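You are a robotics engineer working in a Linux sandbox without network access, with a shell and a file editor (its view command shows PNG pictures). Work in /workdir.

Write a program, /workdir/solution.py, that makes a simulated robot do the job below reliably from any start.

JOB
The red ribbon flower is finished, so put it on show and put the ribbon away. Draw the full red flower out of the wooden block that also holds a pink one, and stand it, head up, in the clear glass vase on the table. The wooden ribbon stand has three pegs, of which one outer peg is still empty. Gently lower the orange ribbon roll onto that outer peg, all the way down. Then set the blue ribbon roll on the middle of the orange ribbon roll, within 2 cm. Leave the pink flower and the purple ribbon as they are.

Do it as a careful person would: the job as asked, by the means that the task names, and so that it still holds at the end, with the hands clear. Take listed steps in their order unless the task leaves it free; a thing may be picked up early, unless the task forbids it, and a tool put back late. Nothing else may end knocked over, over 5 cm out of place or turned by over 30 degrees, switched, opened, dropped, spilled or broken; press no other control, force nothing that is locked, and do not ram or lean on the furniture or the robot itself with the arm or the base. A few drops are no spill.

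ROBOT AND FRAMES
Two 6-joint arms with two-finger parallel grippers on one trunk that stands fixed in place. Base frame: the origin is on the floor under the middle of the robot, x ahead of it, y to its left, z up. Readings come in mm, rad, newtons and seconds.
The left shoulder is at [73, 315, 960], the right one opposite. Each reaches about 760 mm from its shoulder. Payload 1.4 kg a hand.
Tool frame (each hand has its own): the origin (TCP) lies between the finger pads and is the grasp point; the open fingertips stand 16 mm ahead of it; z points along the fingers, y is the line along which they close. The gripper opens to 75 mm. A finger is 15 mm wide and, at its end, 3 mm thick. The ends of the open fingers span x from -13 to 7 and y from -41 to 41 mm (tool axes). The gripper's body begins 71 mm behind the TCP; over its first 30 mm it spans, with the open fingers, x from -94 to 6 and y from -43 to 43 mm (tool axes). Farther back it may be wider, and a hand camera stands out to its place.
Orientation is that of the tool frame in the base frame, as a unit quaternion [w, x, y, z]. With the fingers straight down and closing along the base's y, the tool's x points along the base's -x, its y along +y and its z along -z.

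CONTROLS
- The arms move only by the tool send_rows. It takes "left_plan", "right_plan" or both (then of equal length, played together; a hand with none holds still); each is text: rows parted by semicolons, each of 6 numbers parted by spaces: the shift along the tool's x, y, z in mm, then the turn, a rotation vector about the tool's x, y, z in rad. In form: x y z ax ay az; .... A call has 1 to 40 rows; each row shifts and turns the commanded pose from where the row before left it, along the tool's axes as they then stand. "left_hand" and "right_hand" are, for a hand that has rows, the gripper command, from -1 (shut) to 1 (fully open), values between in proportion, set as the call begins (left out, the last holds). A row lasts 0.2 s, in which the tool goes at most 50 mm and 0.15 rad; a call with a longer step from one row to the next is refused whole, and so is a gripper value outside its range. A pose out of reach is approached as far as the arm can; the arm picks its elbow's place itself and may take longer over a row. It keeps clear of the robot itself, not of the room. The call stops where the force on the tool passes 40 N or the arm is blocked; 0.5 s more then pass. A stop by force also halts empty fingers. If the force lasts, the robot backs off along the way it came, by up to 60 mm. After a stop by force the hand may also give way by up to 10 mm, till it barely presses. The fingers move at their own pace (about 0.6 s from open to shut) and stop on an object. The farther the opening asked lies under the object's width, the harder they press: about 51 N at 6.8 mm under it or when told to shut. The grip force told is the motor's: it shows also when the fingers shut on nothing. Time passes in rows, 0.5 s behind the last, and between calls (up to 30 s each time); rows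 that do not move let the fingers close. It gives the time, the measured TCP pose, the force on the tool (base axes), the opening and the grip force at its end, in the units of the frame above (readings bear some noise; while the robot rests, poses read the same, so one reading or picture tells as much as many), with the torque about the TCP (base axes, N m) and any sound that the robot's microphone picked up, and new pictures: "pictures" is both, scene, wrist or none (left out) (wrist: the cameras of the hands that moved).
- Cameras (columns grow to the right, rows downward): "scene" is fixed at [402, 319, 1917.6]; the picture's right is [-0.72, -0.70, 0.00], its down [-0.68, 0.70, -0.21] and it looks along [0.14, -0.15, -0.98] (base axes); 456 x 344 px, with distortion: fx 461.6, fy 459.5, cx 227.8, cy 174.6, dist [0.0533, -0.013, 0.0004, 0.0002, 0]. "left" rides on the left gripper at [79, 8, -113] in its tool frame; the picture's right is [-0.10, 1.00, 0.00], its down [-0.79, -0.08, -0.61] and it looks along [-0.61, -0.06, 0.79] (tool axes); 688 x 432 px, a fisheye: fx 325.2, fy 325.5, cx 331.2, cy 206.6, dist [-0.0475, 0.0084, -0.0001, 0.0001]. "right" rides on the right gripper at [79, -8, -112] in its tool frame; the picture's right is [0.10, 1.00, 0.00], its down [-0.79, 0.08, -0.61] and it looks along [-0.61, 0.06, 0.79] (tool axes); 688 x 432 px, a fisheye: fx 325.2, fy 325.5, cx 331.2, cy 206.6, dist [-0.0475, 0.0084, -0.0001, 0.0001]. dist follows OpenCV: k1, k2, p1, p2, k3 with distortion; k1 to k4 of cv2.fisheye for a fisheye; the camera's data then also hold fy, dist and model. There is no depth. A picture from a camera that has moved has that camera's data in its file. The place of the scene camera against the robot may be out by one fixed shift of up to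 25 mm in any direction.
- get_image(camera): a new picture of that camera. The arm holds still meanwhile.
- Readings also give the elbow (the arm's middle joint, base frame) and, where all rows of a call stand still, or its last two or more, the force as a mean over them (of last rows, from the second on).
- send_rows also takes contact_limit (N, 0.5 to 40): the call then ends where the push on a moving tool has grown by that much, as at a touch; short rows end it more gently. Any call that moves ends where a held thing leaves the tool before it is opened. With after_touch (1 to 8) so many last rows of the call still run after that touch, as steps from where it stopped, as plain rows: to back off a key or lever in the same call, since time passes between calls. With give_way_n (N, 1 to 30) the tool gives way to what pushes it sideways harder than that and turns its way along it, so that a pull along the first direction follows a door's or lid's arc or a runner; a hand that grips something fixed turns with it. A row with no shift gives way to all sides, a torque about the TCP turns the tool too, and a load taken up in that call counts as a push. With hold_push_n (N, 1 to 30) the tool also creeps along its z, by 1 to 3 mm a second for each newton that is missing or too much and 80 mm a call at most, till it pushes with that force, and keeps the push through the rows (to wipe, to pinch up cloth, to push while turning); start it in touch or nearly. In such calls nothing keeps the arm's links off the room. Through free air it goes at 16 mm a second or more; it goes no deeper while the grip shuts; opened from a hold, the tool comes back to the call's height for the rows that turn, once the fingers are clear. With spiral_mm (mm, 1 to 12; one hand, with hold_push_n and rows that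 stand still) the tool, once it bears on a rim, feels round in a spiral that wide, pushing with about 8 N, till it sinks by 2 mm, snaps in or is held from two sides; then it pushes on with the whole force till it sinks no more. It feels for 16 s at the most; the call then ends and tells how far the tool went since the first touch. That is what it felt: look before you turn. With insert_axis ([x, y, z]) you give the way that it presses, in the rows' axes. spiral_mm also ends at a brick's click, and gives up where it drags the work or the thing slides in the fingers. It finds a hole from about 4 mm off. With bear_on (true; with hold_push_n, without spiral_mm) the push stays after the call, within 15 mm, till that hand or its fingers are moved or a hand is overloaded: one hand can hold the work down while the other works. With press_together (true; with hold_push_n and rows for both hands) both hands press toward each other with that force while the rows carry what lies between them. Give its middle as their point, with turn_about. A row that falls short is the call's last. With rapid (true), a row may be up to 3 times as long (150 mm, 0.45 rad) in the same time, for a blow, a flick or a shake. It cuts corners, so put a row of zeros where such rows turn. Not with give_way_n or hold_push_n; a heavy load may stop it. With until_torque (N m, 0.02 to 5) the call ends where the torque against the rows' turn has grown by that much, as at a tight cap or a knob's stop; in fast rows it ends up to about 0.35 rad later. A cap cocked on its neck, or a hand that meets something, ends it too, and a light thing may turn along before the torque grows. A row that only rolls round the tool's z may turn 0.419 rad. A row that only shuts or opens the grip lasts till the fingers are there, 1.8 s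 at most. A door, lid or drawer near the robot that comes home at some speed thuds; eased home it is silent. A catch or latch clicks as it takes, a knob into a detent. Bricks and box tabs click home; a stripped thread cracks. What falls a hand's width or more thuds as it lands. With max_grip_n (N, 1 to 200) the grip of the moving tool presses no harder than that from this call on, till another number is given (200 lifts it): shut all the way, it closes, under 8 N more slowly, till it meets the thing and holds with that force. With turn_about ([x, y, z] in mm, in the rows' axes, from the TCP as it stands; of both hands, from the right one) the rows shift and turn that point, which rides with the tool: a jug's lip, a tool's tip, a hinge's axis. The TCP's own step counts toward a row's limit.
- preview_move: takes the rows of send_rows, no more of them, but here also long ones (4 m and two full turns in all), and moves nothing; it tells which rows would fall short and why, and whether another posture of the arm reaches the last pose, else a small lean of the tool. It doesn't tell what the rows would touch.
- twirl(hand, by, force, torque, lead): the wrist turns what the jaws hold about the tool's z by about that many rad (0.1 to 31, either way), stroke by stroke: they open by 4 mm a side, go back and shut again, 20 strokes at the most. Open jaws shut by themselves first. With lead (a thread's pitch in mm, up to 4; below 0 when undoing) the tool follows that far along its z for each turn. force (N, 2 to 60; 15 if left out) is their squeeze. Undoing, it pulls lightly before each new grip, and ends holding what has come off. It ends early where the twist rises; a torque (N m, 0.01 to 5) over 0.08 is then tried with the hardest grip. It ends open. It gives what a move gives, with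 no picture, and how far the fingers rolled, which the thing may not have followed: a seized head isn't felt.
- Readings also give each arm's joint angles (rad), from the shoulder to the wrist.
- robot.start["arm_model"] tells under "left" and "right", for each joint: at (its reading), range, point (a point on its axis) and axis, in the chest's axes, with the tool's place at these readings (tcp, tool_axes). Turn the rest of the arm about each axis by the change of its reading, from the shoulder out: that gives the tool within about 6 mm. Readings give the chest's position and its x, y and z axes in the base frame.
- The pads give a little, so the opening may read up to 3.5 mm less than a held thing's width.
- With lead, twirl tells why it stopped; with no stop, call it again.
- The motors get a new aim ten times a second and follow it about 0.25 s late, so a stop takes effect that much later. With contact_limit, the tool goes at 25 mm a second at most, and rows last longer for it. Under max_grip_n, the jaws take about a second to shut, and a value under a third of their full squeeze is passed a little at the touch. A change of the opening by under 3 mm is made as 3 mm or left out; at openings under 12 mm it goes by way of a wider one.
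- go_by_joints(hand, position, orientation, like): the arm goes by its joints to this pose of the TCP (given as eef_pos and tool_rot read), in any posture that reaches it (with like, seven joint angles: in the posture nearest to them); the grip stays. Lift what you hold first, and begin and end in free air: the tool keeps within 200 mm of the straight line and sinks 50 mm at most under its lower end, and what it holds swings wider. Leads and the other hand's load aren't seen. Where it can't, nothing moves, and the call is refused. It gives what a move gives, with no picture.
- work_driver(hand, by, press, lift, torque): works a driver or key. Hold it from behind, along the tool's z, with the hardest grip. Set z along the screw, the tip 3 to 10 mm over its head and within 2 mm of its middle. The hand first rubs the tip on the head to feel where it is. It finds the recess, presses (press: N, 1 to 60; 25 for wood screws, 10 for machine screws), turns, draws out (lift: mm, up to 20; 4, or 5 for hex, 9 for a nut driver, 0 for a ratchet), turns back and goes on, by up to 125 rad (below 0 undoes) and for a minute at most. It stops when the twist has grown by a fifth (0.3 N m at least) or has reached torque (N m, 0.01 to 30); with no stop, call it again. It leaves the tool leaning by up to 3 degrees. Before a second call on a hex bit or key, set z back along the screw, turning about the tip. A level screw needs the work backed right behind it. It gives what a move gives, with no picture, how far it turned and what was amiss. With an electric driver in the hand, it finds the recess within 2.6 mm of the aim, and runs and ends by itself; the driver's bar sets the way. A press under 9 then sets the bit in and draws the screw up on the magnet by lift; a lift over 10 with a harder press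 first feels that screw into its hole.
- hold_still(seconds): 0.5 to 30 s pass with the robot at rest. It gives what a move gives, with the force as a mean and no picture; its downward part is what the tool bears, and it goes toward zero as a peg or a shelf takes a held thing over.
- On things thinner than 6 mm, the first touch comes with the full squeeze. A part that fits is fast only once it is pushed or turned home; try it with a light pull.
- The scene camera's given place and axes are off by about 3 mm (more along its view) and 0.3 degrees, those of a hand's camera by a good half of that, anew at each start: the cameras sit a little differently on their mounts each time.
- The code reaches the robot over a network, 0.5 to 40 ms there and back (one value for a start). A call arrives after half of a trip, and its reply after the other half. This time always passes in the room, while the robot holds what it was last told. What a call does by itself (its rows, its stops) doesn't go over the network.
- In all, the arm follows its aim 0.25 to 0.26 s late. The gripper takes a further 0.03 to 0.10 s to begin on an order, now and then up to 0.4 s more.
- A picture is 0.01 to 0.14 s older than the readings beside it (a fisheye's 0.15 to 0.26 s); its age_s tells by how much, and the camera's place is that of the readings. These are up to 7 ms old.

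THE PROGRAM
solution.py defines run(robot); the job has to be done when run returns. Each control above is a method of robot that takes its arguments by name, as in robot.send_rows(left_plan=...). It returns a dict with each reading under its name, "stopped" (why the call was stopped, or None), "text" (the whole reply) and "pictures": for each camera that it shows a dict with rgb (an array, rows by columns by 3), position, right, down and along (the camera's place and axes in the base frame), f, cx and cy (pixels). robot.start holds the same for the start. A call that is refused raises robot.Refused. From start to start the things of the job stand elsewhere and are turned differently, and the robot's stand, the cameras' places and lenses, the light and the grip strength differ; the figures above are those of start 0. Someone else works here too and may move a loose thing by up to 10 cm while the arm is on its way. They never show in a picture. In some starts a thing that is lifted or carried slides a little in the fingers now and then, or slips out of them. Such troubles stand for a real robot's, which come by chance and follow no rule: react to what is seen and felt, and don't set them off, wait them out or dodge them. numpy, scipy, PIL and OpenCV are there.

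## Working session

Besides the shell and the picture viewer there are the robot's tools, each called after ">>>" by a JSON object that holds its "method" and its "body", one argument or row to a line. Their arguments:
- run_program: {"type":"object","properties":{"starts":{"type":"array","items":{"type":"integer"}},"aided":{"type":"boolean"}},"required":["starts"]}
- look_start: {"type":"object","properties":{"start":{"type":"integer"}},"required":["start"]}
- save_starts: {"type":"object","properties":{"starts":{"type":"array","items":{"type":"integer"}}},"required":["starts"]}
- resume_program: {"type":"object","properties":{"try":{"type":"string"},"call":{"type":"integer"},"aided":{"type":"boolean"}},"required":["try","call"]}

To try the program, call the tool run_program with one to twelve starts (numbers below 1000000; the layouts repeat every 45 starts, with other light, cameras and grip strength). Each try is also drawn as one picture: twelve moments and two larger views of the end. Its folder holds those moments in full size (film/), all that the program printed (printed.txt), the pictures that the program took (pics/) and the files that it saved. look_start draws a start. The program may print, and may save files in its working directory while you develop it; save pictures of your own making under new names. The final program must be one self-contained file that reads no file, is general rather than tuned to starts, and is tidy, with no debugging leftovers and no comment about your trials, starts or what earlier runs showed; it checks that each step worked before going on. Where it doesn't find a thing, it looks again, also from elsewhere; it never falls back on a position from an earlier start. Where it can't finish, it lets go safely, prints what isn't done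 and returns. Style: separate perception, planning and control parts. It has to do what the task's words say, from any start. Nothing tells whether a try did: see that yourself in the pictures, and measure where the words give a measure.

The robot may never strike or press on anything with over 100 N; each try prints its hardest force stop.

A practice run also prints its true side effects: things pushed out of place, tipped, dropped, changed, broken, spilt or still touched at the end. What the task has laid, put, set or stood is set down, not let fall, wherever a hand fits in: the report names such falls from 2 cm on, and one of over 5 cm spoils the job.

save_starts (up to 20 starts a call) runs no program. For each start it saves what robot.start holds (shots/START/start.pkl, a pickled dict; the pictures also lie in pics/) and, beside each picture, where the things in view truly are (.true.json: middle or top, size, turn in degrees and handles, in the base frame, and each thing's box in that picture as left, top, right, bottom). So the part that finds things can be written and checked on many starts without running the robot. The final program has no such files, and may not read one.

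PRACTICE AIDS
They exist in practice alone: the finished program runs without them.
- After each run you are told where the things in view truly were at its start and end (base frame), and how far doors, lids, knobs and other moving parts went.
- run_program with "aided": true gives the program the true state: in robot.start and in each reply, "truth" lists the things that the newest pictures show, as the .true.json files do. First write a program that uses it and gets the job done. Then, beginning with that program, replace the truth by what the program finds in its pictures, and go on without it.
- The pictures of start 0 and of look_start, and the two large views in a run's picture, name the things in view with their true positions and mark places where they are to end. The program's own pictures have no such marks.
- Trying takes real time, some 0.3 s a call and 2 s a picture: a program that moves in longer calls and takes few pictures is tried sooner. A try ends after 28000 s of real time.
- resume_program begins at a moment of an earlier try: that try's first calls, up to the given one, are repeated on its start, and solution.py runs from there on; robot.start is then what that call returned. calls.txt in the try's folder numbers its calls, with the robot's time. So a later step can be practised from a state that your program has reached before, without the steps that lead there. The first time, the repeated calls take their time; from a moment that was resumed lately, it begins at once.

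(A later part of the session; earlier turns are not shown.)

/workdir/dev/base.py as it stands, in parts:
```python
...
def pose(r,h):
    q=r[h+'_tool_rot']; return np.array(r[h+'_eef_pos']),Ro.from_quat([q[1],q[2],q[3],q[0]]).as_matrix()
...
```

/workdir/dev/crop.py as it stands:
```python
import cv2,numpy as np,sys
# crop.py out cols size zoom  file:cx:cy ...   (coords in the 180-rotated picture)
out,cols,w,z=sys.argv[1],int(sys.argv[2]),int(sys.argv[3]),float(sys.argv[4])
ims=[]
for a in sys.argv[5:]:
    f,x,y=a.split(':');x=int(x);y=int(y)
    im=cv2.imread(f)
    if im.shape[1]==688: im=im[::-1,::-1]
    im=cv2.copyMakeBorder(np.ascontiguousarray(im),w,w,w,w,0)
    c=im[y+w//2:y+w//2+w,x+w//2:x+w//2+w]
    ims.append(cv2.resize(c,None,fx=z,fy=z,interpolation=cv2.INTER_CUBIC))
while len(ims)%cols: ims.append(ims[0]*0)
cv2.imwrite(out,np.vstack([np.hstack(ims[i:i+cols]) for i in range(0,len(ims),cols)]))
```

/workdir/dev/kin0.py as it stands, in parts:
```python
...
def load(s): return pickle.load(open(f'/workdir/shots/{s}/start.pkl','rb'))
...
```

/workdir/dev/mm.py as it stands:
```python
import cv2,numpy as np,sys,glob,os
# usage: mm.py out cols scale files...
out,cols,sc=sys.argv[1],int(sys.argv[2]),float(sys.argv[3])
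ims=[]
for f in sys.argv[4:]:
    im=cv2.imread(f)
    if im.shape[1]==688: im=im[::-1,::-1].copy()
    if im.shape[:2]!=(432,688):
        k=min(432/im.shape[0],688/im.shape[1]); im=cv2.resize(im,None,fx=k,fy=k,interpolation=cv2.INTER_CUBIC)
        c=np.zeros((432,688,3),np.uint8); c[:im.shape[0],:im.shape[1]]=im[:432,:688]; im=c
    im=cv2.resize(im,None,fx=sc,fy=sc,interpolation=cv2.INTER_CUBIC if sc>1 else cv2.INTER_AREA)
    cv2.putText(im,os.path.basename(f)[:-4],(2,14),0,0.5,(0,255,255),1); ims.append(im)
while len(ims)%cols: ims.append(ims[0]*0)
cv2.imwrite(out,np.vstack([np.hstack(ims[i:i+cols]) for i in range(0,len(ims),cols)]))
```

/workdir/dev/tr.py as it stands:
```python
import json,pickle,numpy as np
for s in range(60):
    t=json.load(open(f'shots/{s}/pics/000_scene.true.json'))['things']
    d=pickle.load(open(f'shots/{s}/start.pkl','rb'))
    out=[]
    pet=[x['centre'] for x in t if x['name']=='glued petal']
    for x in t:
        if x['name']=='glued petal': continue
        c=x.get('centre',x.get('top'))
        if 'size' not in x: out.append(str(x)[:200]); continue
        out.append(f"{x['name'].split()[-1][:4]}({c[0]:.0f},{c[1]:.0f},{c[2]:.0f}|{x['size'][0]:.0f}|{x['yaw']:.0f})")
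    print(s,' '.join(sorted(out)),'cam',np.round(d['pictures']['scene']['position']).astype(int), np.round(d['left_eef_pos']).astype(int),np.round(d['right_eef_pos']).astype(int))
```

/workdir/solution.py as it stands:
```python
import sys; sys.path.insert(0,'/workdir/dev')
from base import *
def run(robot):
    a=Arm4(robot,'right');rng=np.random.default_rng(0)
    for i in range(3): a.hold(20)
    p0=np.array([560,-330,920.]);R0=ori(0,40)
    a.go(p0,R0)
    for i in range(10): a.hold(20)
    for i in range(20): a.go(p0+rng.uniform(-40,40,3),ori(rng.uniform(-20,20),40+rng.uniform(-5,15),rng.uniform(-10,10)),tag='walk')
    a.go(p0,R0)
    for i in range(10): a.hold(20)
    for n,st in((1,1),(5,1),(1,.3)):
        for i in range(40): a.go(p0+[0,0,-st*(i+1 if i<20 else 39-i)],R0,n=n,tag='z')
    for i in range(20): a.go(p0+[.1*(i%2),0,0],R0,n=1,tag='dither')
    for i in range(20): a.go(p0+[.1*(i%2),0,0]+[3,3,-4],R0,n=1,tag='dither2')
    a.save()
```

View /workdir/view/a.png

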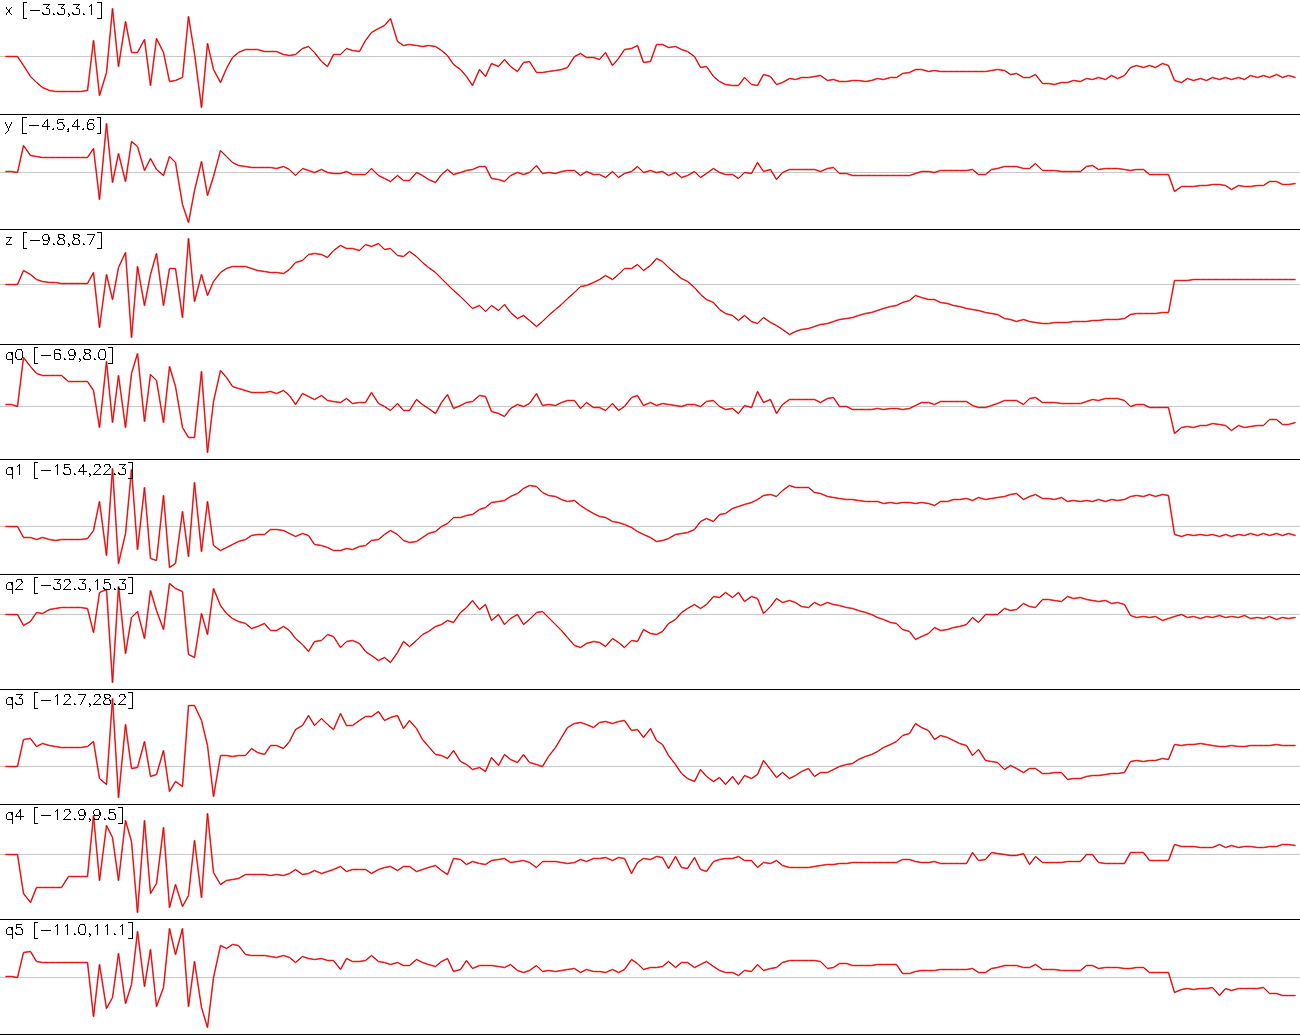

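```bash
cd /workdir && for d in runs/*; do echo $d $(stat -c %y $d/solution.py | cut -c12-19) $(stat -c %y $d/film.png | cut -c12-19) $(tail -1 $d/calls.txt) $(ls $d/pics | grep -c png); done; ls runs/005_start1/pics | grep png | tr '\n' ' '; python3 dev/mm.py view/a.png 4 0.5 shots/{0,3,5,6,7,8,11,13,17,22,26,35}/pics/000_scene.png
```

```text
runs/004_start2 3
runs/005_start1 07:00:52 00:00:00 16 30.1 s send_rows 20
runs/006_start1 07:05:33 00:00:00 18 27.0 s send_rows 20
runs/006_start15 07:05:40 00:00:00 18 26.9 s send_rows 20
runs/006_start46 07:05:39 00:00:00 18 27.1 s send_rows 20
runs/007_start1 07:12:10 00:00:00 109 147.1 s send_rows 40
runs/008_start2 07:22:03 00:00:00 179 205.8 s send_rows 3
runs/009_start15 07:29:32 00:00:00 126 135.3 s get_image 26
runs/010_start30 07:39:06 00:00:00 177 164.1 s hold_still 3
runs/011_start30 07:44:22 00:00:00 141 498.1 s send_rows 3
runs/012_start30 07:59:03 00:00:00 205 643.5 s send_rows 3
000_left.png 000_right.png 000_scene.png 001_right.png 002_right.png 003_right.png 004_right.png 007_right.png 008_right.png 010_right.png 011_right.png 014_left.png 014_scene.png 015_left.png 015_scene.png 017_left.png 019_left.png 019_scene.png 020_left.png 020_scene.png stat: cannot statx 'runs/004_start2/solution.py': No such file or directory
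stat: cannot statx 'runs/004_start2/film.png': No such file or directory
tail: cannot open 'runs/004_start2/calls.txt' for reading: No such file or directory
```

View /workdir/view/a.png

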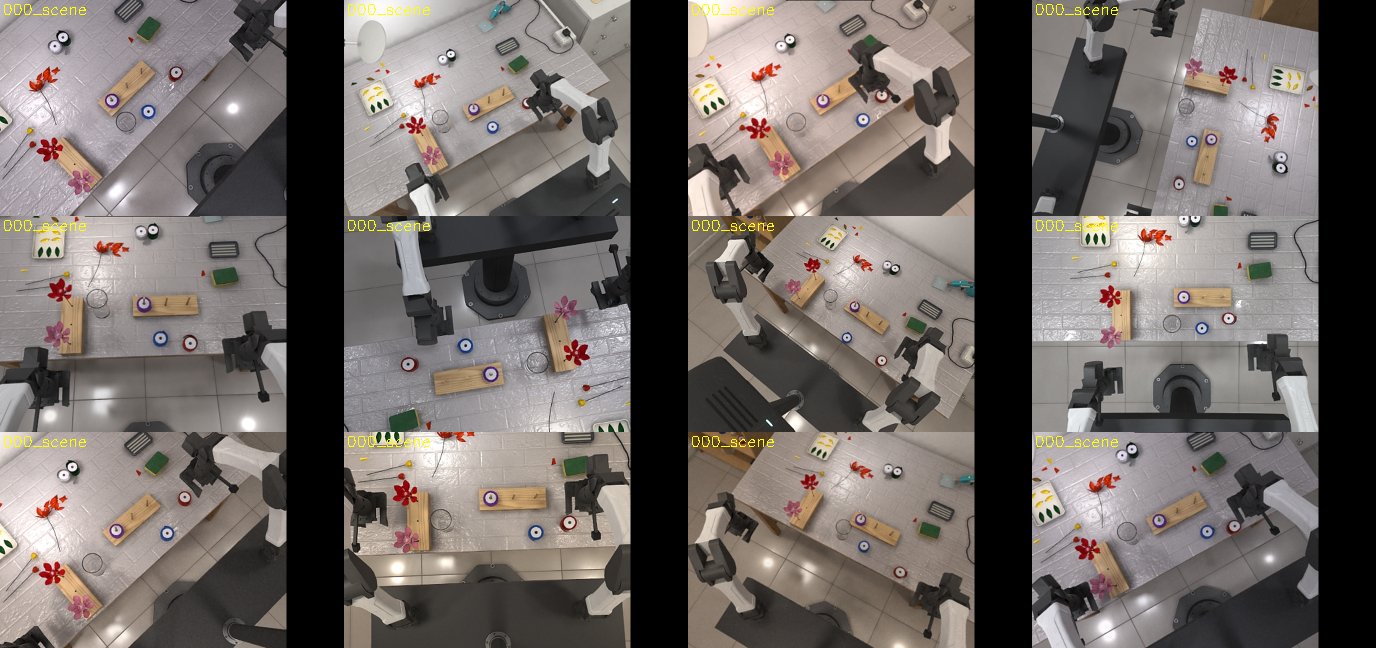

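```bash
cd /workdir && python3 dev/mm.py view/a.png 2 1 runs/005_start1/pics/{002_right,004_right,014_left,017_left}.png; ls runs/009_start15/pics | grep png | tr '\n' ' '
```

```text
000_left.png 000_right.png 000_scene.png 014_right.png 015_right.png 017_right.png 018_right.png 023_right.png 031_right.png 039_right.png 044_right.png 054_right.png 067_right.png 080_right.png 081_right.png 084_right.png 098_right.png 099_right.png 101_right.png 102_right.png 113_right.png 120_right.png 130_right.png 133_right.png 136_right.png 148_right.png 
```

View /workdir/view/a.png

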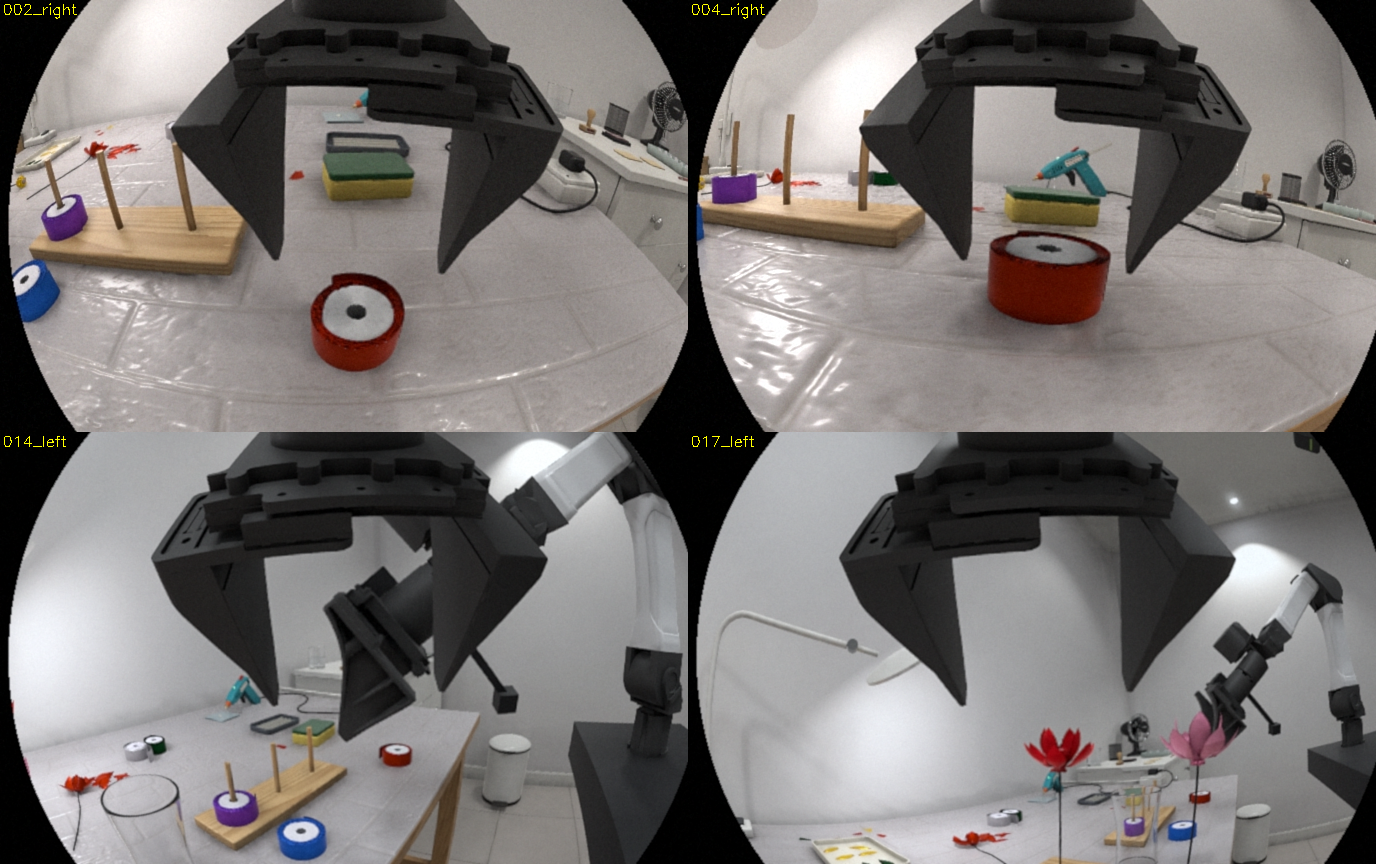

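```bash
cd /workdir && python3 dev/mm.py view/a.png 2 1 runs/009_start15/pics/{018_right,039_right,101_right,130_right}.png; python3 dev/crop.py view/b.png 2 200 3.4 runs/009_start15/pics/039_right.png:365:270 runs/009_start15/pics/130_right.png:365:270; sed -n 1,60p runs/009_start15/solution.py
```

```text
import sys; sys.path.insert(0,'/workdir/dev')
from base import *
def run(robot):
    g=Rig3(robot); h='right'
    try: job(g,h)
    finally: g.save()
def job(g,h):
    T=g.r['truth']
    peg=np.array([t['top'] for t in T if 'peg' in t['name']][0]); 
    b=np.array([60,-300,0.]); azo=lambda p:np.degrees(np.arctan2(*(p-b)[[1,0]]))
    off=np.array([-3,-3,1]); tilt=36
    def fine(p,R,tol=.7,n=8):
        for i in range(n):
            if np.linalg.norm(p-g.tp(h)[0])<tol: break
            g.nudge(h,p,R); g.say('   err',g.tp(h)[0]-p,g.e[h]*1e3)
    for k,size in enumerate((54,57)):
        roll=lambda:[t for t in g.log[-1]['truth'] if t['name']=='ribbon roll' and t['size'][0]==size][0]
        o=np.array([t['centre'] for t in T if t['name']=='ribbon roll' and t['size'][0]==size][0])
        R=ori(azo(o),tilt)
        g.go(h,[g.tp(h)[0][0],g.tp(h)[0][1],900]); g.go(h,o+[0,0,128]-off,R)
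        g.go(h,o+[0,0,30]-off,R); fine(o+[0,0,7]-off,R,1.2); g.look(h)
        g.shift(h,[0,0,0],still=7,right_hand=-1,max_grip_n=40,pics='wrist'); g.say(roll())
        g.shift(h,[0,0,115],3,pics='wrist'); g.say(roll())
        R=ori(azo(peg),tilt)
        g.go(h,[peg[0],peg[1],892]-off,R,'wrist'); D=[]
        for z in (877,874,872,870,869):
            D.append(np.array(roll()['centre'])-g.tp(h)[0]); d=np.mean(D[-3:],0); g.say(roll())
            fine(np.array([peg[0],peg[1],z])-d,R); g.look(h)
        for z in range(868,858,-1): fine(np.array([peg[0],peg[1],z])-d,R,.5,1)
        g.look(h); g.say(roll())
        if roll()['centre'][2]>864: return
        for z in list(range(850,790+25*k,-10))+[790+25*k]: fine(np.array([peg[0],peg[1],z])-d,R,1,2)
        g.look(h); g.say(roll())
        if k==1:
            for dd in ([0,1,0],[0,2,0],[0,3,0],[0,4,0],[0,5,0],[0,6,0],[0,4,0],[0,2,0],[0,0,0],[0,-2,0],[0,-4,0]):
                fine(np.array([peg[0],peg[1],817])-d+dd,R,.5,2); g.look(h); g.say('PUSH',roll()['centre'],[t.get('top') for t in g.log[-1]['truth'] if 'peg' in t['name']])
        g.shift(h,[0,0,0],still=4,right_hand=1,pics='wrist'); g.say(roll())
        g.shift(h,-R[:,2]*50,2); g.shift(h,[0,0,80],2,pics='wrist')
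```

View /workdir/view/a.png

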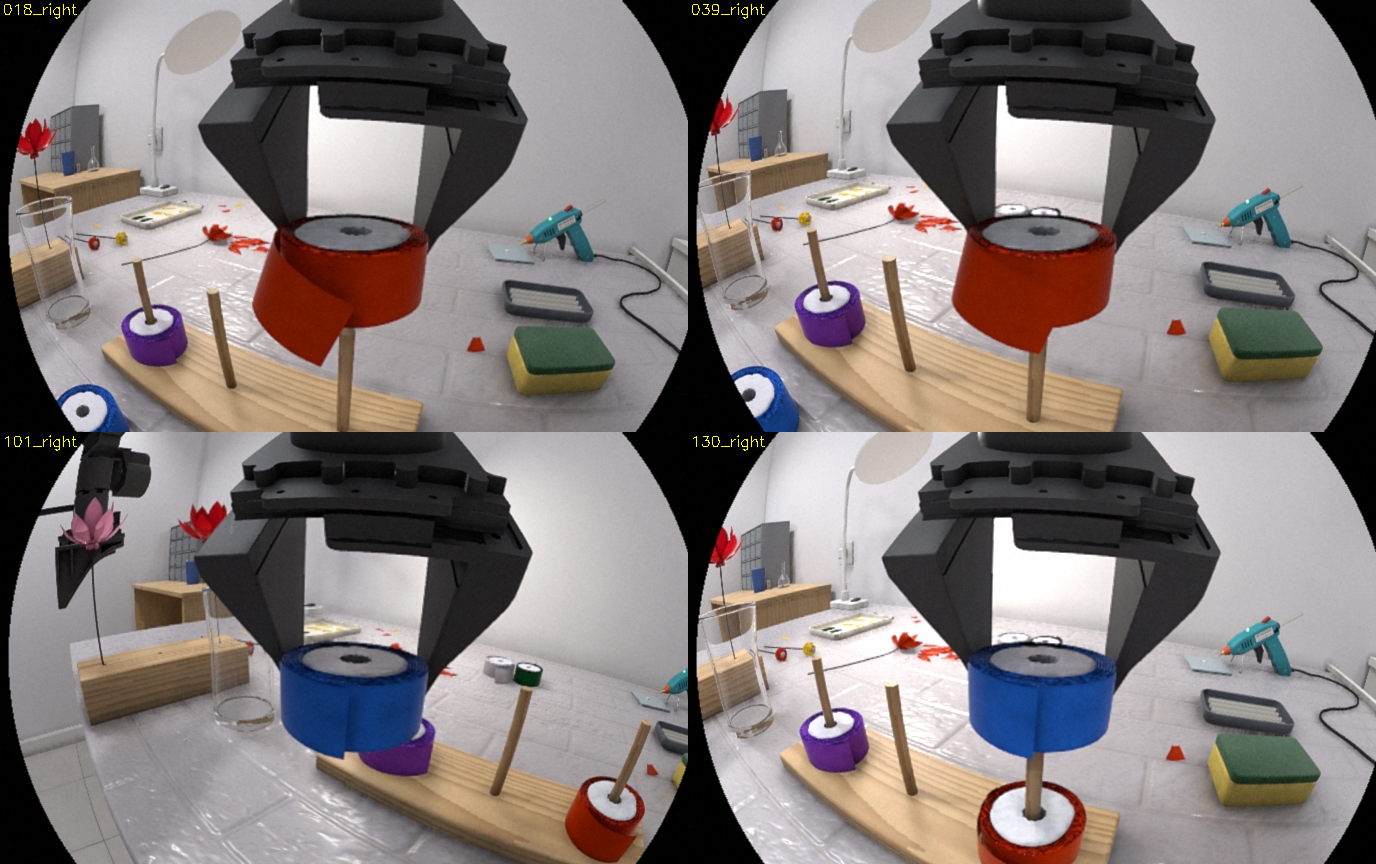

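View /workdir/view/b.png

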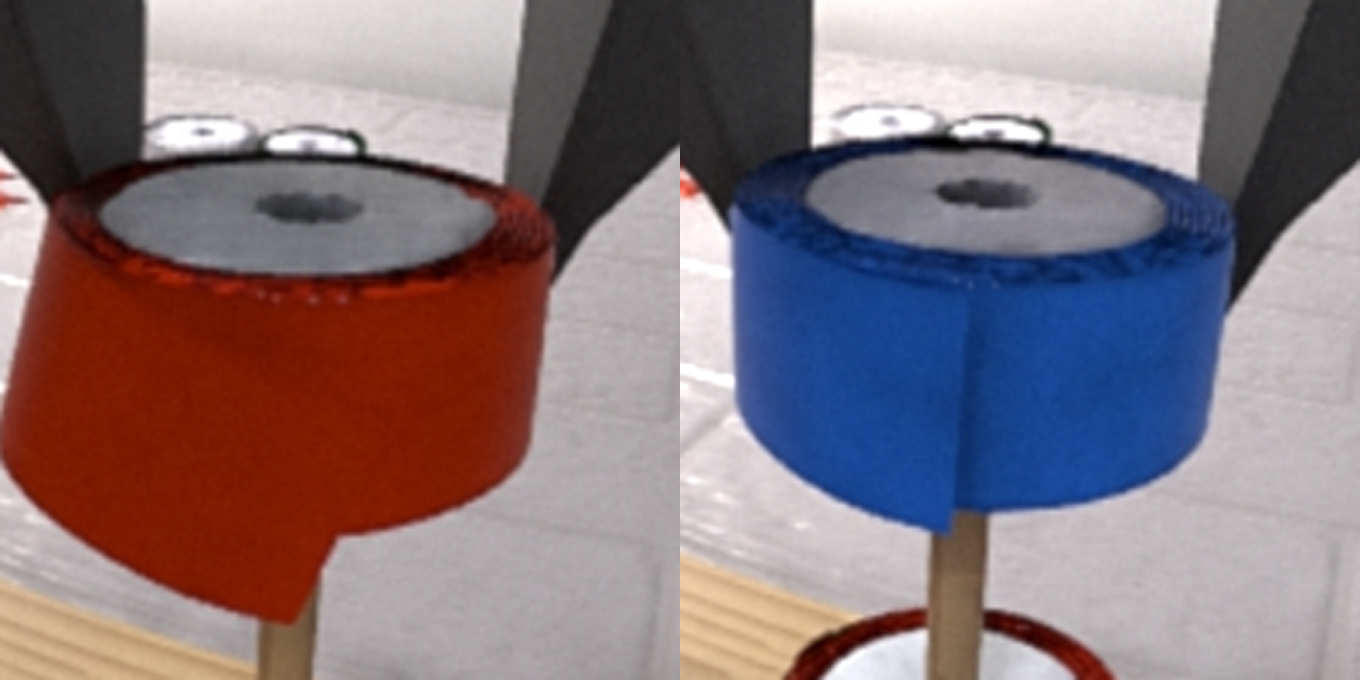

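```bash
cd /workdir && cat > dev/j5.py <<'E'
from base import *
L=pickle.load(open('runs/012_start30/log.pkl','rb'));h='right'
P=np.array([pose(l[3],h)[0] for l in L]);C=np.array([l[1] for l in L]);El=np.array([l[3]['right_elbow'] for l in L])
for a,b in((45,85),(85,125),(125,165),(165,205)):
    print(L[a][0])
    for j in range(3): print(' '.join('%4d'%v for v in np.round(np.diff(P[a-1:b,j])*10)))
    print(' '.join('%4d'%v for v in np.round(np.diff(El[a-1:b,0])*10)))
print([ (l[3]['right_wrist_force'][2]) for l in L[45:85]])
E
python3 dev/j5.py
```

```text
z
   0    0    4    1   -3   -7   -3    8    0    4   -2    0    7    5    3    2    4  -15   -2    0    0   -1    1   -1   -2   -4   -6   -3   -5   -5   10   -4    8   -2    5   -5   -3    6    1   -8
  -3   -6    7   -2   -2    3   -3   -1    0    2   -3    0    0    6   -7   -2   -3    5   -4    0    7   -3   -3   -3    7    5   -5    2    2    1    3    0  -11   -1   -2    5    3   -2    2    7
  -2    3   -6    0   -7  -12  -15    3   -1  -16  -10  -13    0  -12   -5  -22   -8  -23  -11   -1    1   -2    1    1   -2   -1   -2    0   -1   -2   16   -1   21    1   20   -5   -1   15    1   -1
   0    1    0    0   -2    1    1    0    0   10   -1   12    0    0   10   -1   10    0    0    0    0    0    0    0    0    0    0    0    0    0    0    0    0    0    0    0    0    0    0    0
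z
   1    0    1    0    2    6    3   -3    0   -1    4   -8    4    6    1    2  -11    0   12   -1   -1    0   -2   -1   -3   -8    1   -6   -4   -1   -1    0    5   -5    0    7   -1   -5    1    2
  -8    1   -1    2    1    0   -5    4   -3    0   -2    5   -5    3    2    5   -6    2   -2    1   -4    3   -4    1    4   -5    3    5   -4   -2    0   -3    5   -1   10   -8    2   -9    6    3
   0    1    1    0    1    1    2   -9   -5   -4   -2  -17   -1    2  -11   -2  -22   -1    3  -15   -1   -1    1    4   -1   -4    1    4   -3    3    6    2   17   -1    7   21    1    3    3    2
   0    0    0    0    0    0    0    0    0    0    0    0    0    0    0    0    0    0    0    0    0    0    0    0    0    0    0    0    0    0    0    0    0    0    0    0    0    0    0    0
z
   0    1    0    0    1   -3    0    0    0    0    0    0    0    1    0    1    0    3    0    2    0   -1    0    0    0    0    0    0    0    0    0    1    0   -1   -2    0   -2    0    2   -6
   0    0    0    0   -2    3    1   -6    0   -2    0    0    0    0    0    0    0    0    0    2    2    0   -1    2    0    0    0    0    1   -5    0    5    1    2    0    0   -2    0    4   -6
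   1    1    0    1    0   -1    0    1    0   -2    1    0    0    0    1    0    0    2    0    7   -1    0    2   -2    1    0    0    0    1    1    0    0    2   -5    0    0    8   -1    1    1
   0    0    0    0    0    0    0  -10    0    0    0    0    0    0    0    0    0    0    0    0    0    0    0    0    0    0    0    0    0    0    0    0    0    0    0    0    0    0    0    1
dither
   0    1    0    1    0    1    0    1    0    0    1    0    0    7    0    0    0    0    1    0   19    0    1    0    0    0    1    0    0    0    0    0    1    0    0    0    1   -1    0    0
   0    0   -1    0    0    0    5    1   -4    1    0    0   -1   -1    1    0   -5    0    0    0   15    4    0    0    1    0    1    0   -1   -3    3   -1    0    1    0    4    0   -3    0    1
   0    1    0    1    1    0    1    2   -1    2    0    1    1    8    1    0    0    1    1    0   21    0    0    1    0    0    1   -1    0    1   -1    0    0    1    0    0    0    0    0    0
   0    0    0    0    0    0    0    0    0    0    0    0    0    0    0    0    0    0    0    0    0    0    0    0    0    0    0    0    0    0    0    0    0    0    0    0    0    0    0    0
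[0.7, 1.4, 0.7, 0.9, 1.1, 1.6, 1.7, 2.2, 2.1, 1.0, 1.1, 1.2, 1.8, 1.5, 1.9, 1.4, 2.4, 1.5, 1.6, 1.8, 0.7, 1.0, 0.6, -0.5, -0.7, -0.3, -1.8, -1.9, -0.8, -1.7, -1.4, -2.6, -1.0, -0.9, -3.2, -1.7, -0.9, -2.5, -2.2, -2.1]
```

```bash
mkdir -p /workdir/src && cd /workdir && python3 - <<'E'
import pickle,numpy as np,json
d=pickle.load(open('shots/3/start.pkl','rb'))
print(d.keys()); 
for k,p in d['pictures'].items(): print(k,{a:(b if a!='rgb' else b.shape) for a,b in p.items()})
P=np.array([pickle.load(open(f'shots/{s}/start.pkl','rb'))['pictures']['scene']['position'] for s in range(60)])
print(P.min(0),P.max(0))
for h in('left','right'):
    P=np.array([pickle.load(open(f'shots/{s}/start.pkl','rb'))[h+'_eef_pos'] for s in range(60)]);print(h,P.min(0),P.max(0))
P=np.array([pickle.load(open(f'shots/{s}/start.pkl','rb'))['chest position'] for s in range(60)]);print(P.min(0),P.max(0))
print(d['arm_model']['left'])
E
python3 dev/tr.py | cut -c1-230 | head -45
```

```text
dict_keys(['stopped', 'text', 'time', 'left_eef_pos', 'left_tool_rot', 'left_wrist_force', 'left_wrist_torque', 'left_gripper_width', 'left_grasp_force', 'left_joint angles', 'left_elbow', 'right_eef_pos', 'right_tool_rot', 'right_wrist_force', 'right_wrist_torque', 'right_gripper_width', 'right_grasp_force', 'right_joint angles', 'right_elbow', 'chest position', 'chest axes', 'pictures', 'arm_model'])
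scene {'position': array([  96.7,  195.1, 2085.6]), 'right': array([-0.5006, -0.8657,  0.    ]), 'down': array([-0.7924,  0.4583, -0.4027]), 'along': array([ 0.3486, -0.2016, -0.9153]), 'f': 463.4, 'cx': 227.8, 'cy': 174.6, 'fy': 461.3, 'dist': array([ 0.0533, -0.013 ,  0.0004,  0.0002,  0.    ]), 'model': 'radial', 'age_s': 0.092, 'rgb': (344, 456, 3)}
right {'position': array([ 317.9, -308.4,  995.9]), 'right': array([-0.0982,  0.9952,  0.0051]), 'down': array([0.7864, 0.0744, 0.6133]), 'along': array([ 0.6099,  0.0643, -0.7899]), 'f': 325.2, 'cx': 331.2, 'cy': 206.6, 'fy': 325.5, 'dist': array([-0.0475,  0.0084, -0.0001,  0.0001]), 'model': 'fisheye', 'age_s': 0.213, 'rgb': (432, 688, 3)}
left {'position': array([225. , 310.2, 998.7]), 'right': array([0.0988, 0.9951, 0.0036]), 'down': array([ 0.7964, -0.0812,  0.5993]), 'along': array([ 0.5967, -0.0563, -0.8005]), 'f': 325.2, 'cx': 331.2, 'cy': 206.6, 'fy': 325.5, 'dist': array([-0.0475,  0.0084, -0.0001,  0.0001]), 'model': 'fisheye', 'age_s': 0.166, 'rgb': (432, 688, 3)}
[  60.9 -278.5 1735.9] [ 765.6  319.  2191.4]
left [236.6 297.5 869.7] [398.9 603.8 896.3]
right [ 393.7 -303.2  883.9] [ 399.7 -296.6  886.1]
[-2.000e-01 -3.000e-01  9.598e+02] [2.000e-01 3.000e-01 9.603e+02]
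{'at': [-0.00506, 0.13806, 0.0, 2.06211, 0.95609, 1.57551, -0.00541], 'range': [[-2.58309, 3.01942], [-1.53589, 2.05949], [0.0, 0.0], [0.03491, 3.05433], [-1.53589, 1.53589], [0.03491, 3.10669], [-2.05949, 2.05949]], 'point': [[60.0, 300.0, -40.9], [80.0, 300.1, 0.0], [80.0, 300.1, 0.0], [116.3, 300.3, 261.5], [349.7, 301.5, 165.8], [388.1, 301.7, 91.2], [348.1, 301.6, 56.5]], 'axis': [[0.0, 0.0, -1.0], [-0.0051, 1.0, 0.0], [0.0, 0.0, 0.0], [-0.0051, 1.0, 0.0], [-0.0051, 1.0, 0.0], [0.9999, 0.0051, -0.0148], [0.0148, -0.0046, 0.9999]], 'slides': [False, False, False, False, False, False, False], 'tcp': [302.1, 302.2, -73.9], 'tool_axes': [[-0.9999, 0.0003, 0.0148], [0.0003, 1.0, 0.0046], [-0.0148, 0.0046, -0.9999]]}
0 flow(521,480,868|23|-90) flow(671,480,868|23|-90) peg(680,35,776|64|-90) roll(544,133,772|57|-34) roll(576,-68,772|54|-24) vase(564,234,825|75|-84) cam [ 402  319 1918] [261 591 896] [ 400 -300  886]
1 flow(421,180,868|23|-90) flow(571,180,868|23|-90) peg(580,-265,776|64|-90) roll(483,-111,772|57|-130) roll(483,-401,772|54|-131) vase(522,49,825|75|7) cam [ 462 -148 1854] [397 300 886] [ 398 -299  885]
2 flow(621,330,868|23|-90) peg(630,-115,776|64|-90) roll(458,-218,772|54|-93) roll(496,25,772|57|95) stan(550,330,785|80|-90) vase(641,175,825|75|-75) {'name': 'ribbon end', 'centre': [483.0, -219.0, 773.0], 'corners': [[486.0, -1
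3 flow(471,230,868|23|-90) flow(621,230,868|23|-90) peg(630,-215,776|64|-90) roll(506,-80,772|57|-158) roll(530,-298,772|54|159) vase(631,123,825|75|-15) {'name': 'ribbon end', 'centre': [522.0, -321.0, 773.0], 'corners': [[554.0,
4 flow(371,330,868|23|-90) flow(521,330,868|23|-90) peg(530,-115,776|64|-90) roll(374,12,772|57|-75) roll(487,-242,772|54|167) vase(551,219,825|75|145) {'name': 'ribbon end', 'centre': [482.0, -266.0, 773.0], 'corners': [[514.0, -
5 flow(371,130,868|23|-90) flow(521,130,868|23|-90) peg(530,-315,776|64|-90) roll(364,-237,772|57|-8) roll(406,-371,772|54|114) stan(530,-230,807|260|-90) vase(485,7,825|75|132) {'name': 'ribbon end', 'centre': [384.0, -382.0, 773
6 flow(521,380,868|23|-90) flow(671,380,868|23|-90) peg(680,-65,776|64|-90) roll(577,-138,772|54|-9) roll(591,74,772|57|-2) vase(524,219,825|75|127) {'name': 'ribbon end', 'centre': [580.0, -114.0, 773.0], 'corners': [[601.0, -121
7 flow(521,280,868|23|-90) flow(671,280,868|23|-90) peg(680,-165,776|64|-90) roll(518,-164,772|54|-110) roll(542,-53,772|57|-91) vase(668,173,825|75|162) {'name': 'ribbon end', 'centre': [541.0, -172.0, 773.0], 'corners': [[551.0,
8 flow(471,130,868|23|-90) flow(621,130,868|23|-90) peg(630,-315,776|64|-90) roll(506,-223,772|57|-162) roll(542,-447,772|54|-27) vase(622,17,825|75|-159) {'name': 'ribbon end', 'centre': [490.0, -246.0, 773.0], 'corners': [[506.0
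9 flow(521,280,868|23|-90) flow(671,280,868|23|-90) peg(680,-165,776|64|-90) roll(539,-279,772|54|-99) roll(580,-87,772|57|179) vase(531,92,825|75|10) {'name': 'ribbon end', 'centre': [563.0, -282.0, 773.0], 'corners': [[569.0, -2
10 flow(421,480,868|23|-90) flow(571,480,868|23|-90) peg(580,35,776|64|-90) roll(411,110,772|57|133) roll(422,-107,772|54|-124) vase(491,365,825|75|-8) {'name': 'ribbon end', 'centre': [443.0, -120.0, 773.0], 'corners': [[457.0, -
11 flow(371,330,868|23|-90) flow(521,330,868|23|-90) peg(530,-115,776|64|-90) roll(358,-15,772|57|-40) roll(369,-235,772|54|64) vase(465,178,825|75|41) {'name': 'ribbon end', 'centre': [346.0, -225.0, 773.0], 'corners': [[374.0, -
12 flow(521,280,868|23|-90) flow(671,280,868|23|-90) peg(680,-165,776|64|-90) roll(534,-72,772|57|163) roll(565,-242,772|54|-66) vase(557,133,825|75|-107) {'name': 'ribbon end', 'centre': [508.0, -82.0, 773.0], 'corners': [[516.0,
13 flow(521,280,868|23|-90) flow(671,280,868|23|-90) peg(680,-165,776|64|-90) roll(541,-77,772|57|-128) roll(586,-196,772|54|135) vase(564,55,825|75|-112) {'name': 'ribbon end', 'centre': [569.0, -214.0, 773.0], 'corners': [[597.0
14 flow(521,280,868|23|-90) flow(671,280,868|23|-90) peg(680,-165,776|64|-90) roll(548,-244,772|54|-43) roll(549,-55,772|57|32) vase(581,121,825|75|31) {'name': 'ribbon end', 'centre': [564.0, -225.0, 773.0], 'corners': [[577.0, -
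15 flow(421,280,868|23|-90) flow(571,280,868|23|-90) peg(580,-165,776|64|-90) roll(423,-234,772|54|46) roll(480,-18,772|57|145) vase(547,161,825|75|-169) {'name': 'ribbon end', 'centre': [405.0, -217.0, 773.0], 'corners': [[436.0,
16 flow(371,330,868|23|-90) flow(521,330,868|23|-90) peg(530,-115,776|64|-90) roll(365,-233,772|54|-7) roll(392,32,772|57|-17) vase(424,230,825|75|-84) {'name': 'ribbon end', 'centre': [367.0, -208.0, 773.0], 'corners': [[388.0, -
17 flow(371,330,868|23|-90) flow(521,330,868|23|-90) peg(530,-115,776|64|-90) roll(383,-93,772|57|-94) roll(448,-258,772|54|60) vase(471,213,825|75|-50) {'name': 'ribbon end', 'centre': [399.0, -116.0, 773.0], 'corners': [[414.0, 
18 flow(421,280,868|23|-90) flow(571,280,868|23|-90) peg(580,-165,776|64|-90) roll(481,-59,772|57|-63) roll(486,-186,772|54|-164) vase(433,82,825|75|-96) {'name': 'ribbon end', 'centre': [493.0, -210.0, 773.0], 'corners': [[515.0,
19 flow(421,280,868|23|-90) flow(571,280,868|23|-90) peg(580,-165,776|64|-90) roll(420,-127,772|54|-163) roll(456,-30,772|57|107) vase(554,158,825|75|152) cam [ 241  172 1799] [378 408 886] [ 398 -301  885]
20 flow(421,180,868|23|-90) flow(571,180,868|23|-90) peg(580,-265,776|64|-90) roll(437,-181,772|57|-41) roll(481,-284,772|54|-101) vase(429,-37,825|75|-77) {'name': 'ribbon end', 'centre': [505.0, -288.0, 773.0], 'corners': [[512.
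21 flow(321,280,868|23|-90) flow(471,280,868|23|-90) peg(480,-165,776|64|-90) roll(319,-178,772|54|65) roll(336,-55,772|57|60) stan(400,280,785|80|-90) vase(353,169,825|75|131) cam [ 320 -226 1774] [379 410 886] [ 395 -297  884]
22 flow(321,280,868|23|-90) flow(471,280,868|23|-90) peg(480,-165,776|64|-90) roll(344,-163,772|57|100) roll(377,-292,772|54|24) vase(390,182,825|75|-79) {'name': 'ribbon end', 'centre': [366.0, -270.0, 773.0], 'corners': [[399.0,
23 flow(421,280,868|23|-90) flow(571,280,868|23|-90) peg(580,-165,776|64|-90) roll(455,-204,772|54|15) roll(486,-85,772|57|22) vase(458,150,825|75|-41) {'name': 'ribbon end', 'centre': [448.0, -180.0, 773.0], 'corners': [[479.0, -
24 flow(471,230,868|23|-90) flow(621,230,868|23|-90) peg(630,-215,776|64|-90) roll(464,-71,772|57|-132) roll(503,-268,772|54|107) vase(548,123,825|75|25) {'name': 'ribbon end', 'centre': [480.0, -276.0, 773.0], 'corners': [[498.0,
25 flow(521,280,868|23|-90) flow(671,280,868|23|-90) peg(680,-165,776|64|-90) roll(511,-140,772|57|124) roll(582,-251,772|54|170) vase(526,105,825|75|61) {'name': 'ribbon end', 'centre': [484.0, -132.0, 773.0], 'corners': [[495.0,
26 flow(521,380,868|23|-90) flow(671,380,868|23|-90) peg(680,-65,776|64|-90) roll(529,-185,772|54|151) roll(564,27,772|57|167) vase(572,154,825|75|-28) {'name': 'ribbon end', 'centre': [518.0, -207.0, 773.0], 'corners': [[549.0, -
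27 flow(471,330,868|23|-90) flow(621,330,868|23|-90) peg(630,-115,776|64|-90) roll(473,-230,772|54|137) roll(522,-100,772|57|-32) stan(550,330,785|80|-90) vase(667,235,825|75|178) {'name': 'ribbon end', 'centre': [457.0, -249.0, 7
28 flow(471,230,868|23|-90) flow(621,230,868|23|-90) peg(630,-215,776|64|-90) roll(466,-171,772|57|-155) roll(478,-293,772|54|26) vase(615,76,825|75|62) {'name': 'ribbon end', 'centre': [453.0, -196.0, 773.0], 'corners': [[470.0, 
29 flow(371,330,868|23|-90) flow(521,330,868|23|-90) peg(530,-115,776|64|-90) roll(364,1,772|57|-162) roll(393,-98,772|54|65) vase(561,200,825|75|169) {'name': 'ribbon end', 'centre': [370.0, -88.0, 773.0], 'corners': [[398.0, -70
30 flow(521,280,868|23|-90) flow(671,280,868|23|-90) peg(680,-165,776|64|-90) roll(547,-51,772|57|170) roll(613,-282,772|54|-22) vase(540,52,825|75|-54) cam [ 188 -119 1755] [308 302 885] [ 397 -300  884]
31 flow(521,280,868|23|-90) flow(671,280,868|23|-90) peg(680,-165,776|64|-90) roll(514,-211,772|54|148) roll(542,-41,772|57|56) stan(600,280,785|80|-90) vase(667,166,825|75|136) {'name': 'ribbon end', 'centre': [501.0, -232.0, 773
32 flow(371,330,868|23|-90) flow(521,330,868|23|-90) peg(530,-115,776|64|-90) roll(402,0,772|57|6) roll(417,-149,772|54|101) stan(450,330,785|80|-90) vase(450,166,825|75|52) cam [ 107 -132 1736] [379 411 870] [ 398 -301  885]
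33 flow(471,330,868|23|-90) flow(621,330,868|23|-90) peg(630,-115,776|64|-90) roll(491,-258,772|54|-60) roll(516,-35,772|57|-5) vase(537,215,825|75|-106) {'name': 'ribbon end', 'centre': [512.0, -245.0, 773.0], 'corners': [[520.0,
34 flow(521,280,868|23|-90) flow(671,280,868|23|-90) peg(680,-165,776|64|-90) roll(514,-217,772|54|-76) roll(536,-55,772|57|-143) vase(617,160,825|75|-45) {'name': 'ribbon end', 'centre': [529.0, -82.0, 773.0], 'corners': [[547.0,
35 flow(428,287,868|23|-109) flow(571,280,868|23|-90) peg(580,-165,776|64|-90) roll(407,-263,772|54|-17) roll(443,-150,772|57|-156) vase(578,139,825|75|100) {'name': 'ribbon end', 'centre': [413.0, -239.0, 773.0], 'corners': [[433
36 flow(521,280,868|23|-90) flow(671,280,868|23|-90) peg(680,-165,776|64|-90) roll(530,-272,772|54|-95) roll(572,-115,772|57|164) vase(516,103,825|75|-84) {'name': 'ribbon end', 'centre': [555.0, -274.0, 773.0], 'corners': [[559.0
37 flow(371,330,868|23|-90) flow(521,330,868|23|-90) peg(530,-115,776|64|-90) roll(394,-12,772|57|-90) roll(466,-235,772|54|18) vase(407,166,825|75|20) {'name': 'ribbon end', 'centre': [458.0, -212.0, 773.0], 'corners': [[489.0, -
38 flow(371,330,868|23|-90) flow(521,330,868|23|-90) peg(530,-115,776|64|-90) roll(415,-87,772|54|-164) roll(443,5,772|57|-94) vase(426,190,825|75|-26) {'name': 'ribbon end', 'centre': [423.0, -110.0, 773.0], 'corners': [[444.0, -
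39 flow(371,230,868|23|-90) flow(521,230,868|23|-90) peg(530,-215,776|64|-90) roll(391,-214,772|54|154) roll(437,-118,772|57|108) vase(463,87,825|75|0) {'name': 'ribbon end', 'centre': [381.0, -236.0, 773.0], 'corners': [[412.0, -
40 flow(421,280,868|23|-90) flow(571,280,868|23|-90) peg(580,-165,776|64|-90) roll(432,-150,772|54|133) roll(446,-42,772|57|149) vase(567,143,825|75|-112) {'name': 'ribbon end', 'centre': [414.0, -167.0, 773.0], 'corners': [[442.0
41 flow(471,230,868|23|-90) flow(621,230,868|23|-90) peg(630,-215,776|64|-90) roll(495,-145,772|57|170) roll(545,-280,772|54|-3) vase(510,120,825|75|-14) {'name': 'ribbon end', 'centre': [470.0, -158.0, 773.0], 'corners': [[480.0,
42 flow(421,380,868|23|-90) flow(571,380,868|23|-90) peg(580,-65,776|64|-90) roll(417,84,772|57|141) roll(534,-195,772|54|-43) vase(448,264,825|75|-32) {'name': 'ribbon end', 'centre': [550.0, -177.0, 773.0], 'corners': [[563.0, -
43 flow(471,230,868|23|-90) flow(621,230,868|23|-90) peg(630,-215,776|64|-90) roll(478,-168,772|54|-53) roll(540,-86,772|57|10) vase(622,101,825|75|-160) {'name': 'ribbon end', 'centre': [497.0, -153.0, 773.0], 'corners': [[507.0,
44 flow(371,330,868|23|-90) flow(521,330,868|23|-90) peg(530,-115,776|64|-90) roll(369,-228,772|54|-132) roll(375,-1,772|57|-146) vase(374,117,825|75|108) {'name': 'ribbon end', 'centre': [388.0, -244.0, 773.0], 'corners': [[404.0
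```

```bash
cd /workdir && cat > src/00_head.py <<'E'
"""Stand the red flower in the vase, then thread the orange and the blue roll on the free outer peg.

Lengths are in mm and poses in the robot's base frame.  Four parts follow:
perception (pictures to poses), planning (poses to paths that keep clear),
control (paths to rows) and the job, which checks each step before the next.
"""
from collections import namedtuple
from functools import cached_property

import cv2
import numpy as np
from scipy.ndimage import map_coordinates
from scipy.optimize import least_squares
from scipy.spatial.transform import Rotation

# The sizes of the things of the job.
TABLE_Z = 760.0
STAND_HALF = np.array([130.0, 42.0])
STAND_HEIGHT = 15.5
PEG_PITCH = 85.3
PEG_RADIUS = 3.75
PEG_TOP = 95.0
BLOCK_HALF = np.array([110.0, 40.0])
BLOCK_HEIGHT = 50.0
ROLL_HEIGHT = 25.0
ROLL_RADIUS = {"orange": 26.8, "blue": 27.8, "purple": 27.0}
CORE_RADIUS = 20.5
HOLE_RADIUS = 5.3
VASE_RADIUS = 36.5
VASE_HEIGHT = 130.0
VASE_FLOOR = 15.0
FOOT_HEIGHT = 11.0
STEM_LENGTH = 168.0
HEAD_RADIUS = 45.0
HEAD_HEIGHT = 50.0

UP = np.array([0.0, 0.0, 1.0])


class Trouble(Exception):
    """A step cannot be finished."""


def unit(vector):
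    return vector / np.linalg.norm(vector, axis=-1, keepdims=True)


def turn(vector):
    """The rotation matrix of a rotation vector."""
    return cv2.Rodrigues(np.asarray(vector, float))[0]


def turn_vector(matrix):
    return Rotation.from_matrix(matrix).as_rotvec()


def heading(angle):
    """Level unit vectors at these angles from the x axis."""
    return np.stack([np.cos(angle), np.sin(angle), np.zeros_like(angle)], -1)


def at_height(point, z):
    return np.array([point[0], point[1], z], float)


def level_distance(a, b):
    return float(np.hypot(a[0] - b[0], a[1] - b[1]))


E
cat > src/10_view.py <<'E'
# ----------------------------------------------------------------------------
# Perception: cameras and colours
# ----------------------------------------------------------------------------

# Hue and its half width in degrees, then the saturations at which a colour sets in and is full.
COLOURS = {
    "red": (2, 22, 0.35, 0.65),
    "orange": (5, 24, 0.30, 0.60),
    "blue": (215, 25, 0.25, 0.55),
    "purple": (275, 25, 0.25, 0.50),
    "pink": (335, 20, 0.15, 0.30),
    "wood": (33, 18, 0.14, 0.28),
}


def ramp(value, low, high):
    return np.clip((value - low) / (high - low), 0, 1)


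class View:
    """A picture, white-balanced, with its camera."""

    def __init__(self, picture):
        left, _, right = np.linalg.svd(np.column_stack([picture[k] for k in ("right", "down", "along")]))
        self.axes = left @ right
        self.origin = np.array(picture["position"], float)
        self.focal = np.array([picture["f"], picture.get("fy", picture["f"])])
        self.centre = np.array([picture["cx"], picture["cy"]])
        self.dist = np.array(picture["dist"], float)
        self.fisheye = picture["model"] == "fisheye"
        self.rgb = self._balanced(picture["rgb"].astype(np.float32))
        self._colours = {}

    @staticmethod
    def _balanced(rgb):
        pixels = rgb[::3, ::3].reshape(-1, 3)
        bright = pixels[pixels.mean(1) > np.percentile(pixels.mean(1), 55)]
        grey = np.median(bright, 0)
        for _ in range(2):
            ratio = bright / grey
            plain = np.ptp(ratio, axis=1) < 0.12 * ratio.max(1)
            if plain.any():
                grey = np.median(bright[plain], 0)
        return (rgb / np.maximum(grey, 1) * 0.7).astype(np.float32)

    @cached_property
    def hsv(self):
        return cv2.cvtColor(cv2.GaussianBlur(self.rgb, (0, 0), 0.6), cv2.COLOR_RGB2HSV)

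    @cached_property
    def grey(self):
        return self.rgb.mean(2)

    def colour(self, name):
        """How much each pixel has this colour, from 0 to 1."""
        if name not in self._colours:
            hue, saturation, value = self.hsv.transpose(2, 0, 1)
            if name == "white":
                share = ramp(saturation, 0.45, 0.2) * ramp(value, 0.2, 0.35)
            else:
                middle, width, faint, full = COLOURS[name]
                off = np.abs((hue - middle + 180) % 360 - 180)
                share = ramp(off, width, 0.6 * width) * ramp(saturation, faint, full) * ramp(value, 0.06, 0.14)
            self._colours[name] = share.astype(np.float32)
        return self._colours[name]

    def project(self, points):
        local = (points - self.origin) @ self.axes
        across = np.maximum(np.hypot(local[..., 0], local[..., 1]), 1e-9)
        if self.fisheye:
            angle = np.arctan2(across, local[..., 2])
            radius = angle * np.polyval(np.r_[self.dist[::-1], 1], angle ** 2)
        else:
            slope = np.minimum(across / np.maximum(local[..., 2], 1e-6), 1.5)
            radius = slope * np.polyval([self.dist[1], self.dist[0], 1], slope ** 2)
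        return local[..., :2] * (radius / across)[..., None] * self.focal + self.centre

    def inside(self, pixels, margin=2):
        rows, columns = self.rgb.shape[:2]
        good = np.all((pixels >= margin) & (pixels <= np.array([columns, rows]) - 1 - margin), -1)
        if self.fisheye:
            good &= np.linalg.norm((pixels - self.centre) / self.focal, axis=-1) < 1.03
        return good

    def sample(self, image, points, outside=0.0):
        """The values of an image where these points in space appear."""
        pixels = self.project(points)
        return np.where(self.inside(pixels), read_pixels(image, pixels), outside)


def read_pixels(image, pixels):
    return map_coordinates(image, [pixels[..., 1], pixels[..., 0]], order=1, mode="nearest")


E
cat > dev/build.sh <<'E'
#!/bin/bash
cd /workdir && cat src/[0-9]*.py > dev/sol.py
E
chmod +x dev/build.sh; dev/build.sh
cat > dev/o1.py <<'E'
from sol import *
import pickle,json,sys
ims=[]
for s in map(int,sys.argv[1:]):
    v=View(pickle.load(open(f'shots/{s}/start.pkl','rb'))['pictures']['scene'])
    X,Y=np.meshgrid(np.arange(850,220,-2.),np.arange(620,-560,-2.),indexing='ij');P=np.stack([X,Y,X*0+785],-1)
    im=np.stack([v.sample(v.rgb[...,c],P) for c in(2,1,0)],-1)
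    m=sum(v.sample(v.colour(n),P)[...,None]*np.array(c) for n,c in dict(red=(0,0,1),blue=(1,.4,0),purple=(.8,0,.6),pink=(.8,.7,1),wood=(0,.7,.7)).items())
    ims.append(np.hstack([im,m]))
cv2.imwrite('view/a.png',np.clip(np.vstack(ims)*255,0,255))
E
python3 dev/o1.py 3 11 26 44
```

```text
[ WARN:0@4.501] global loadsave.cpp:1063 imwrite_ Unsupported depth image for selected encoder is fallbacked to CV_8U.
```

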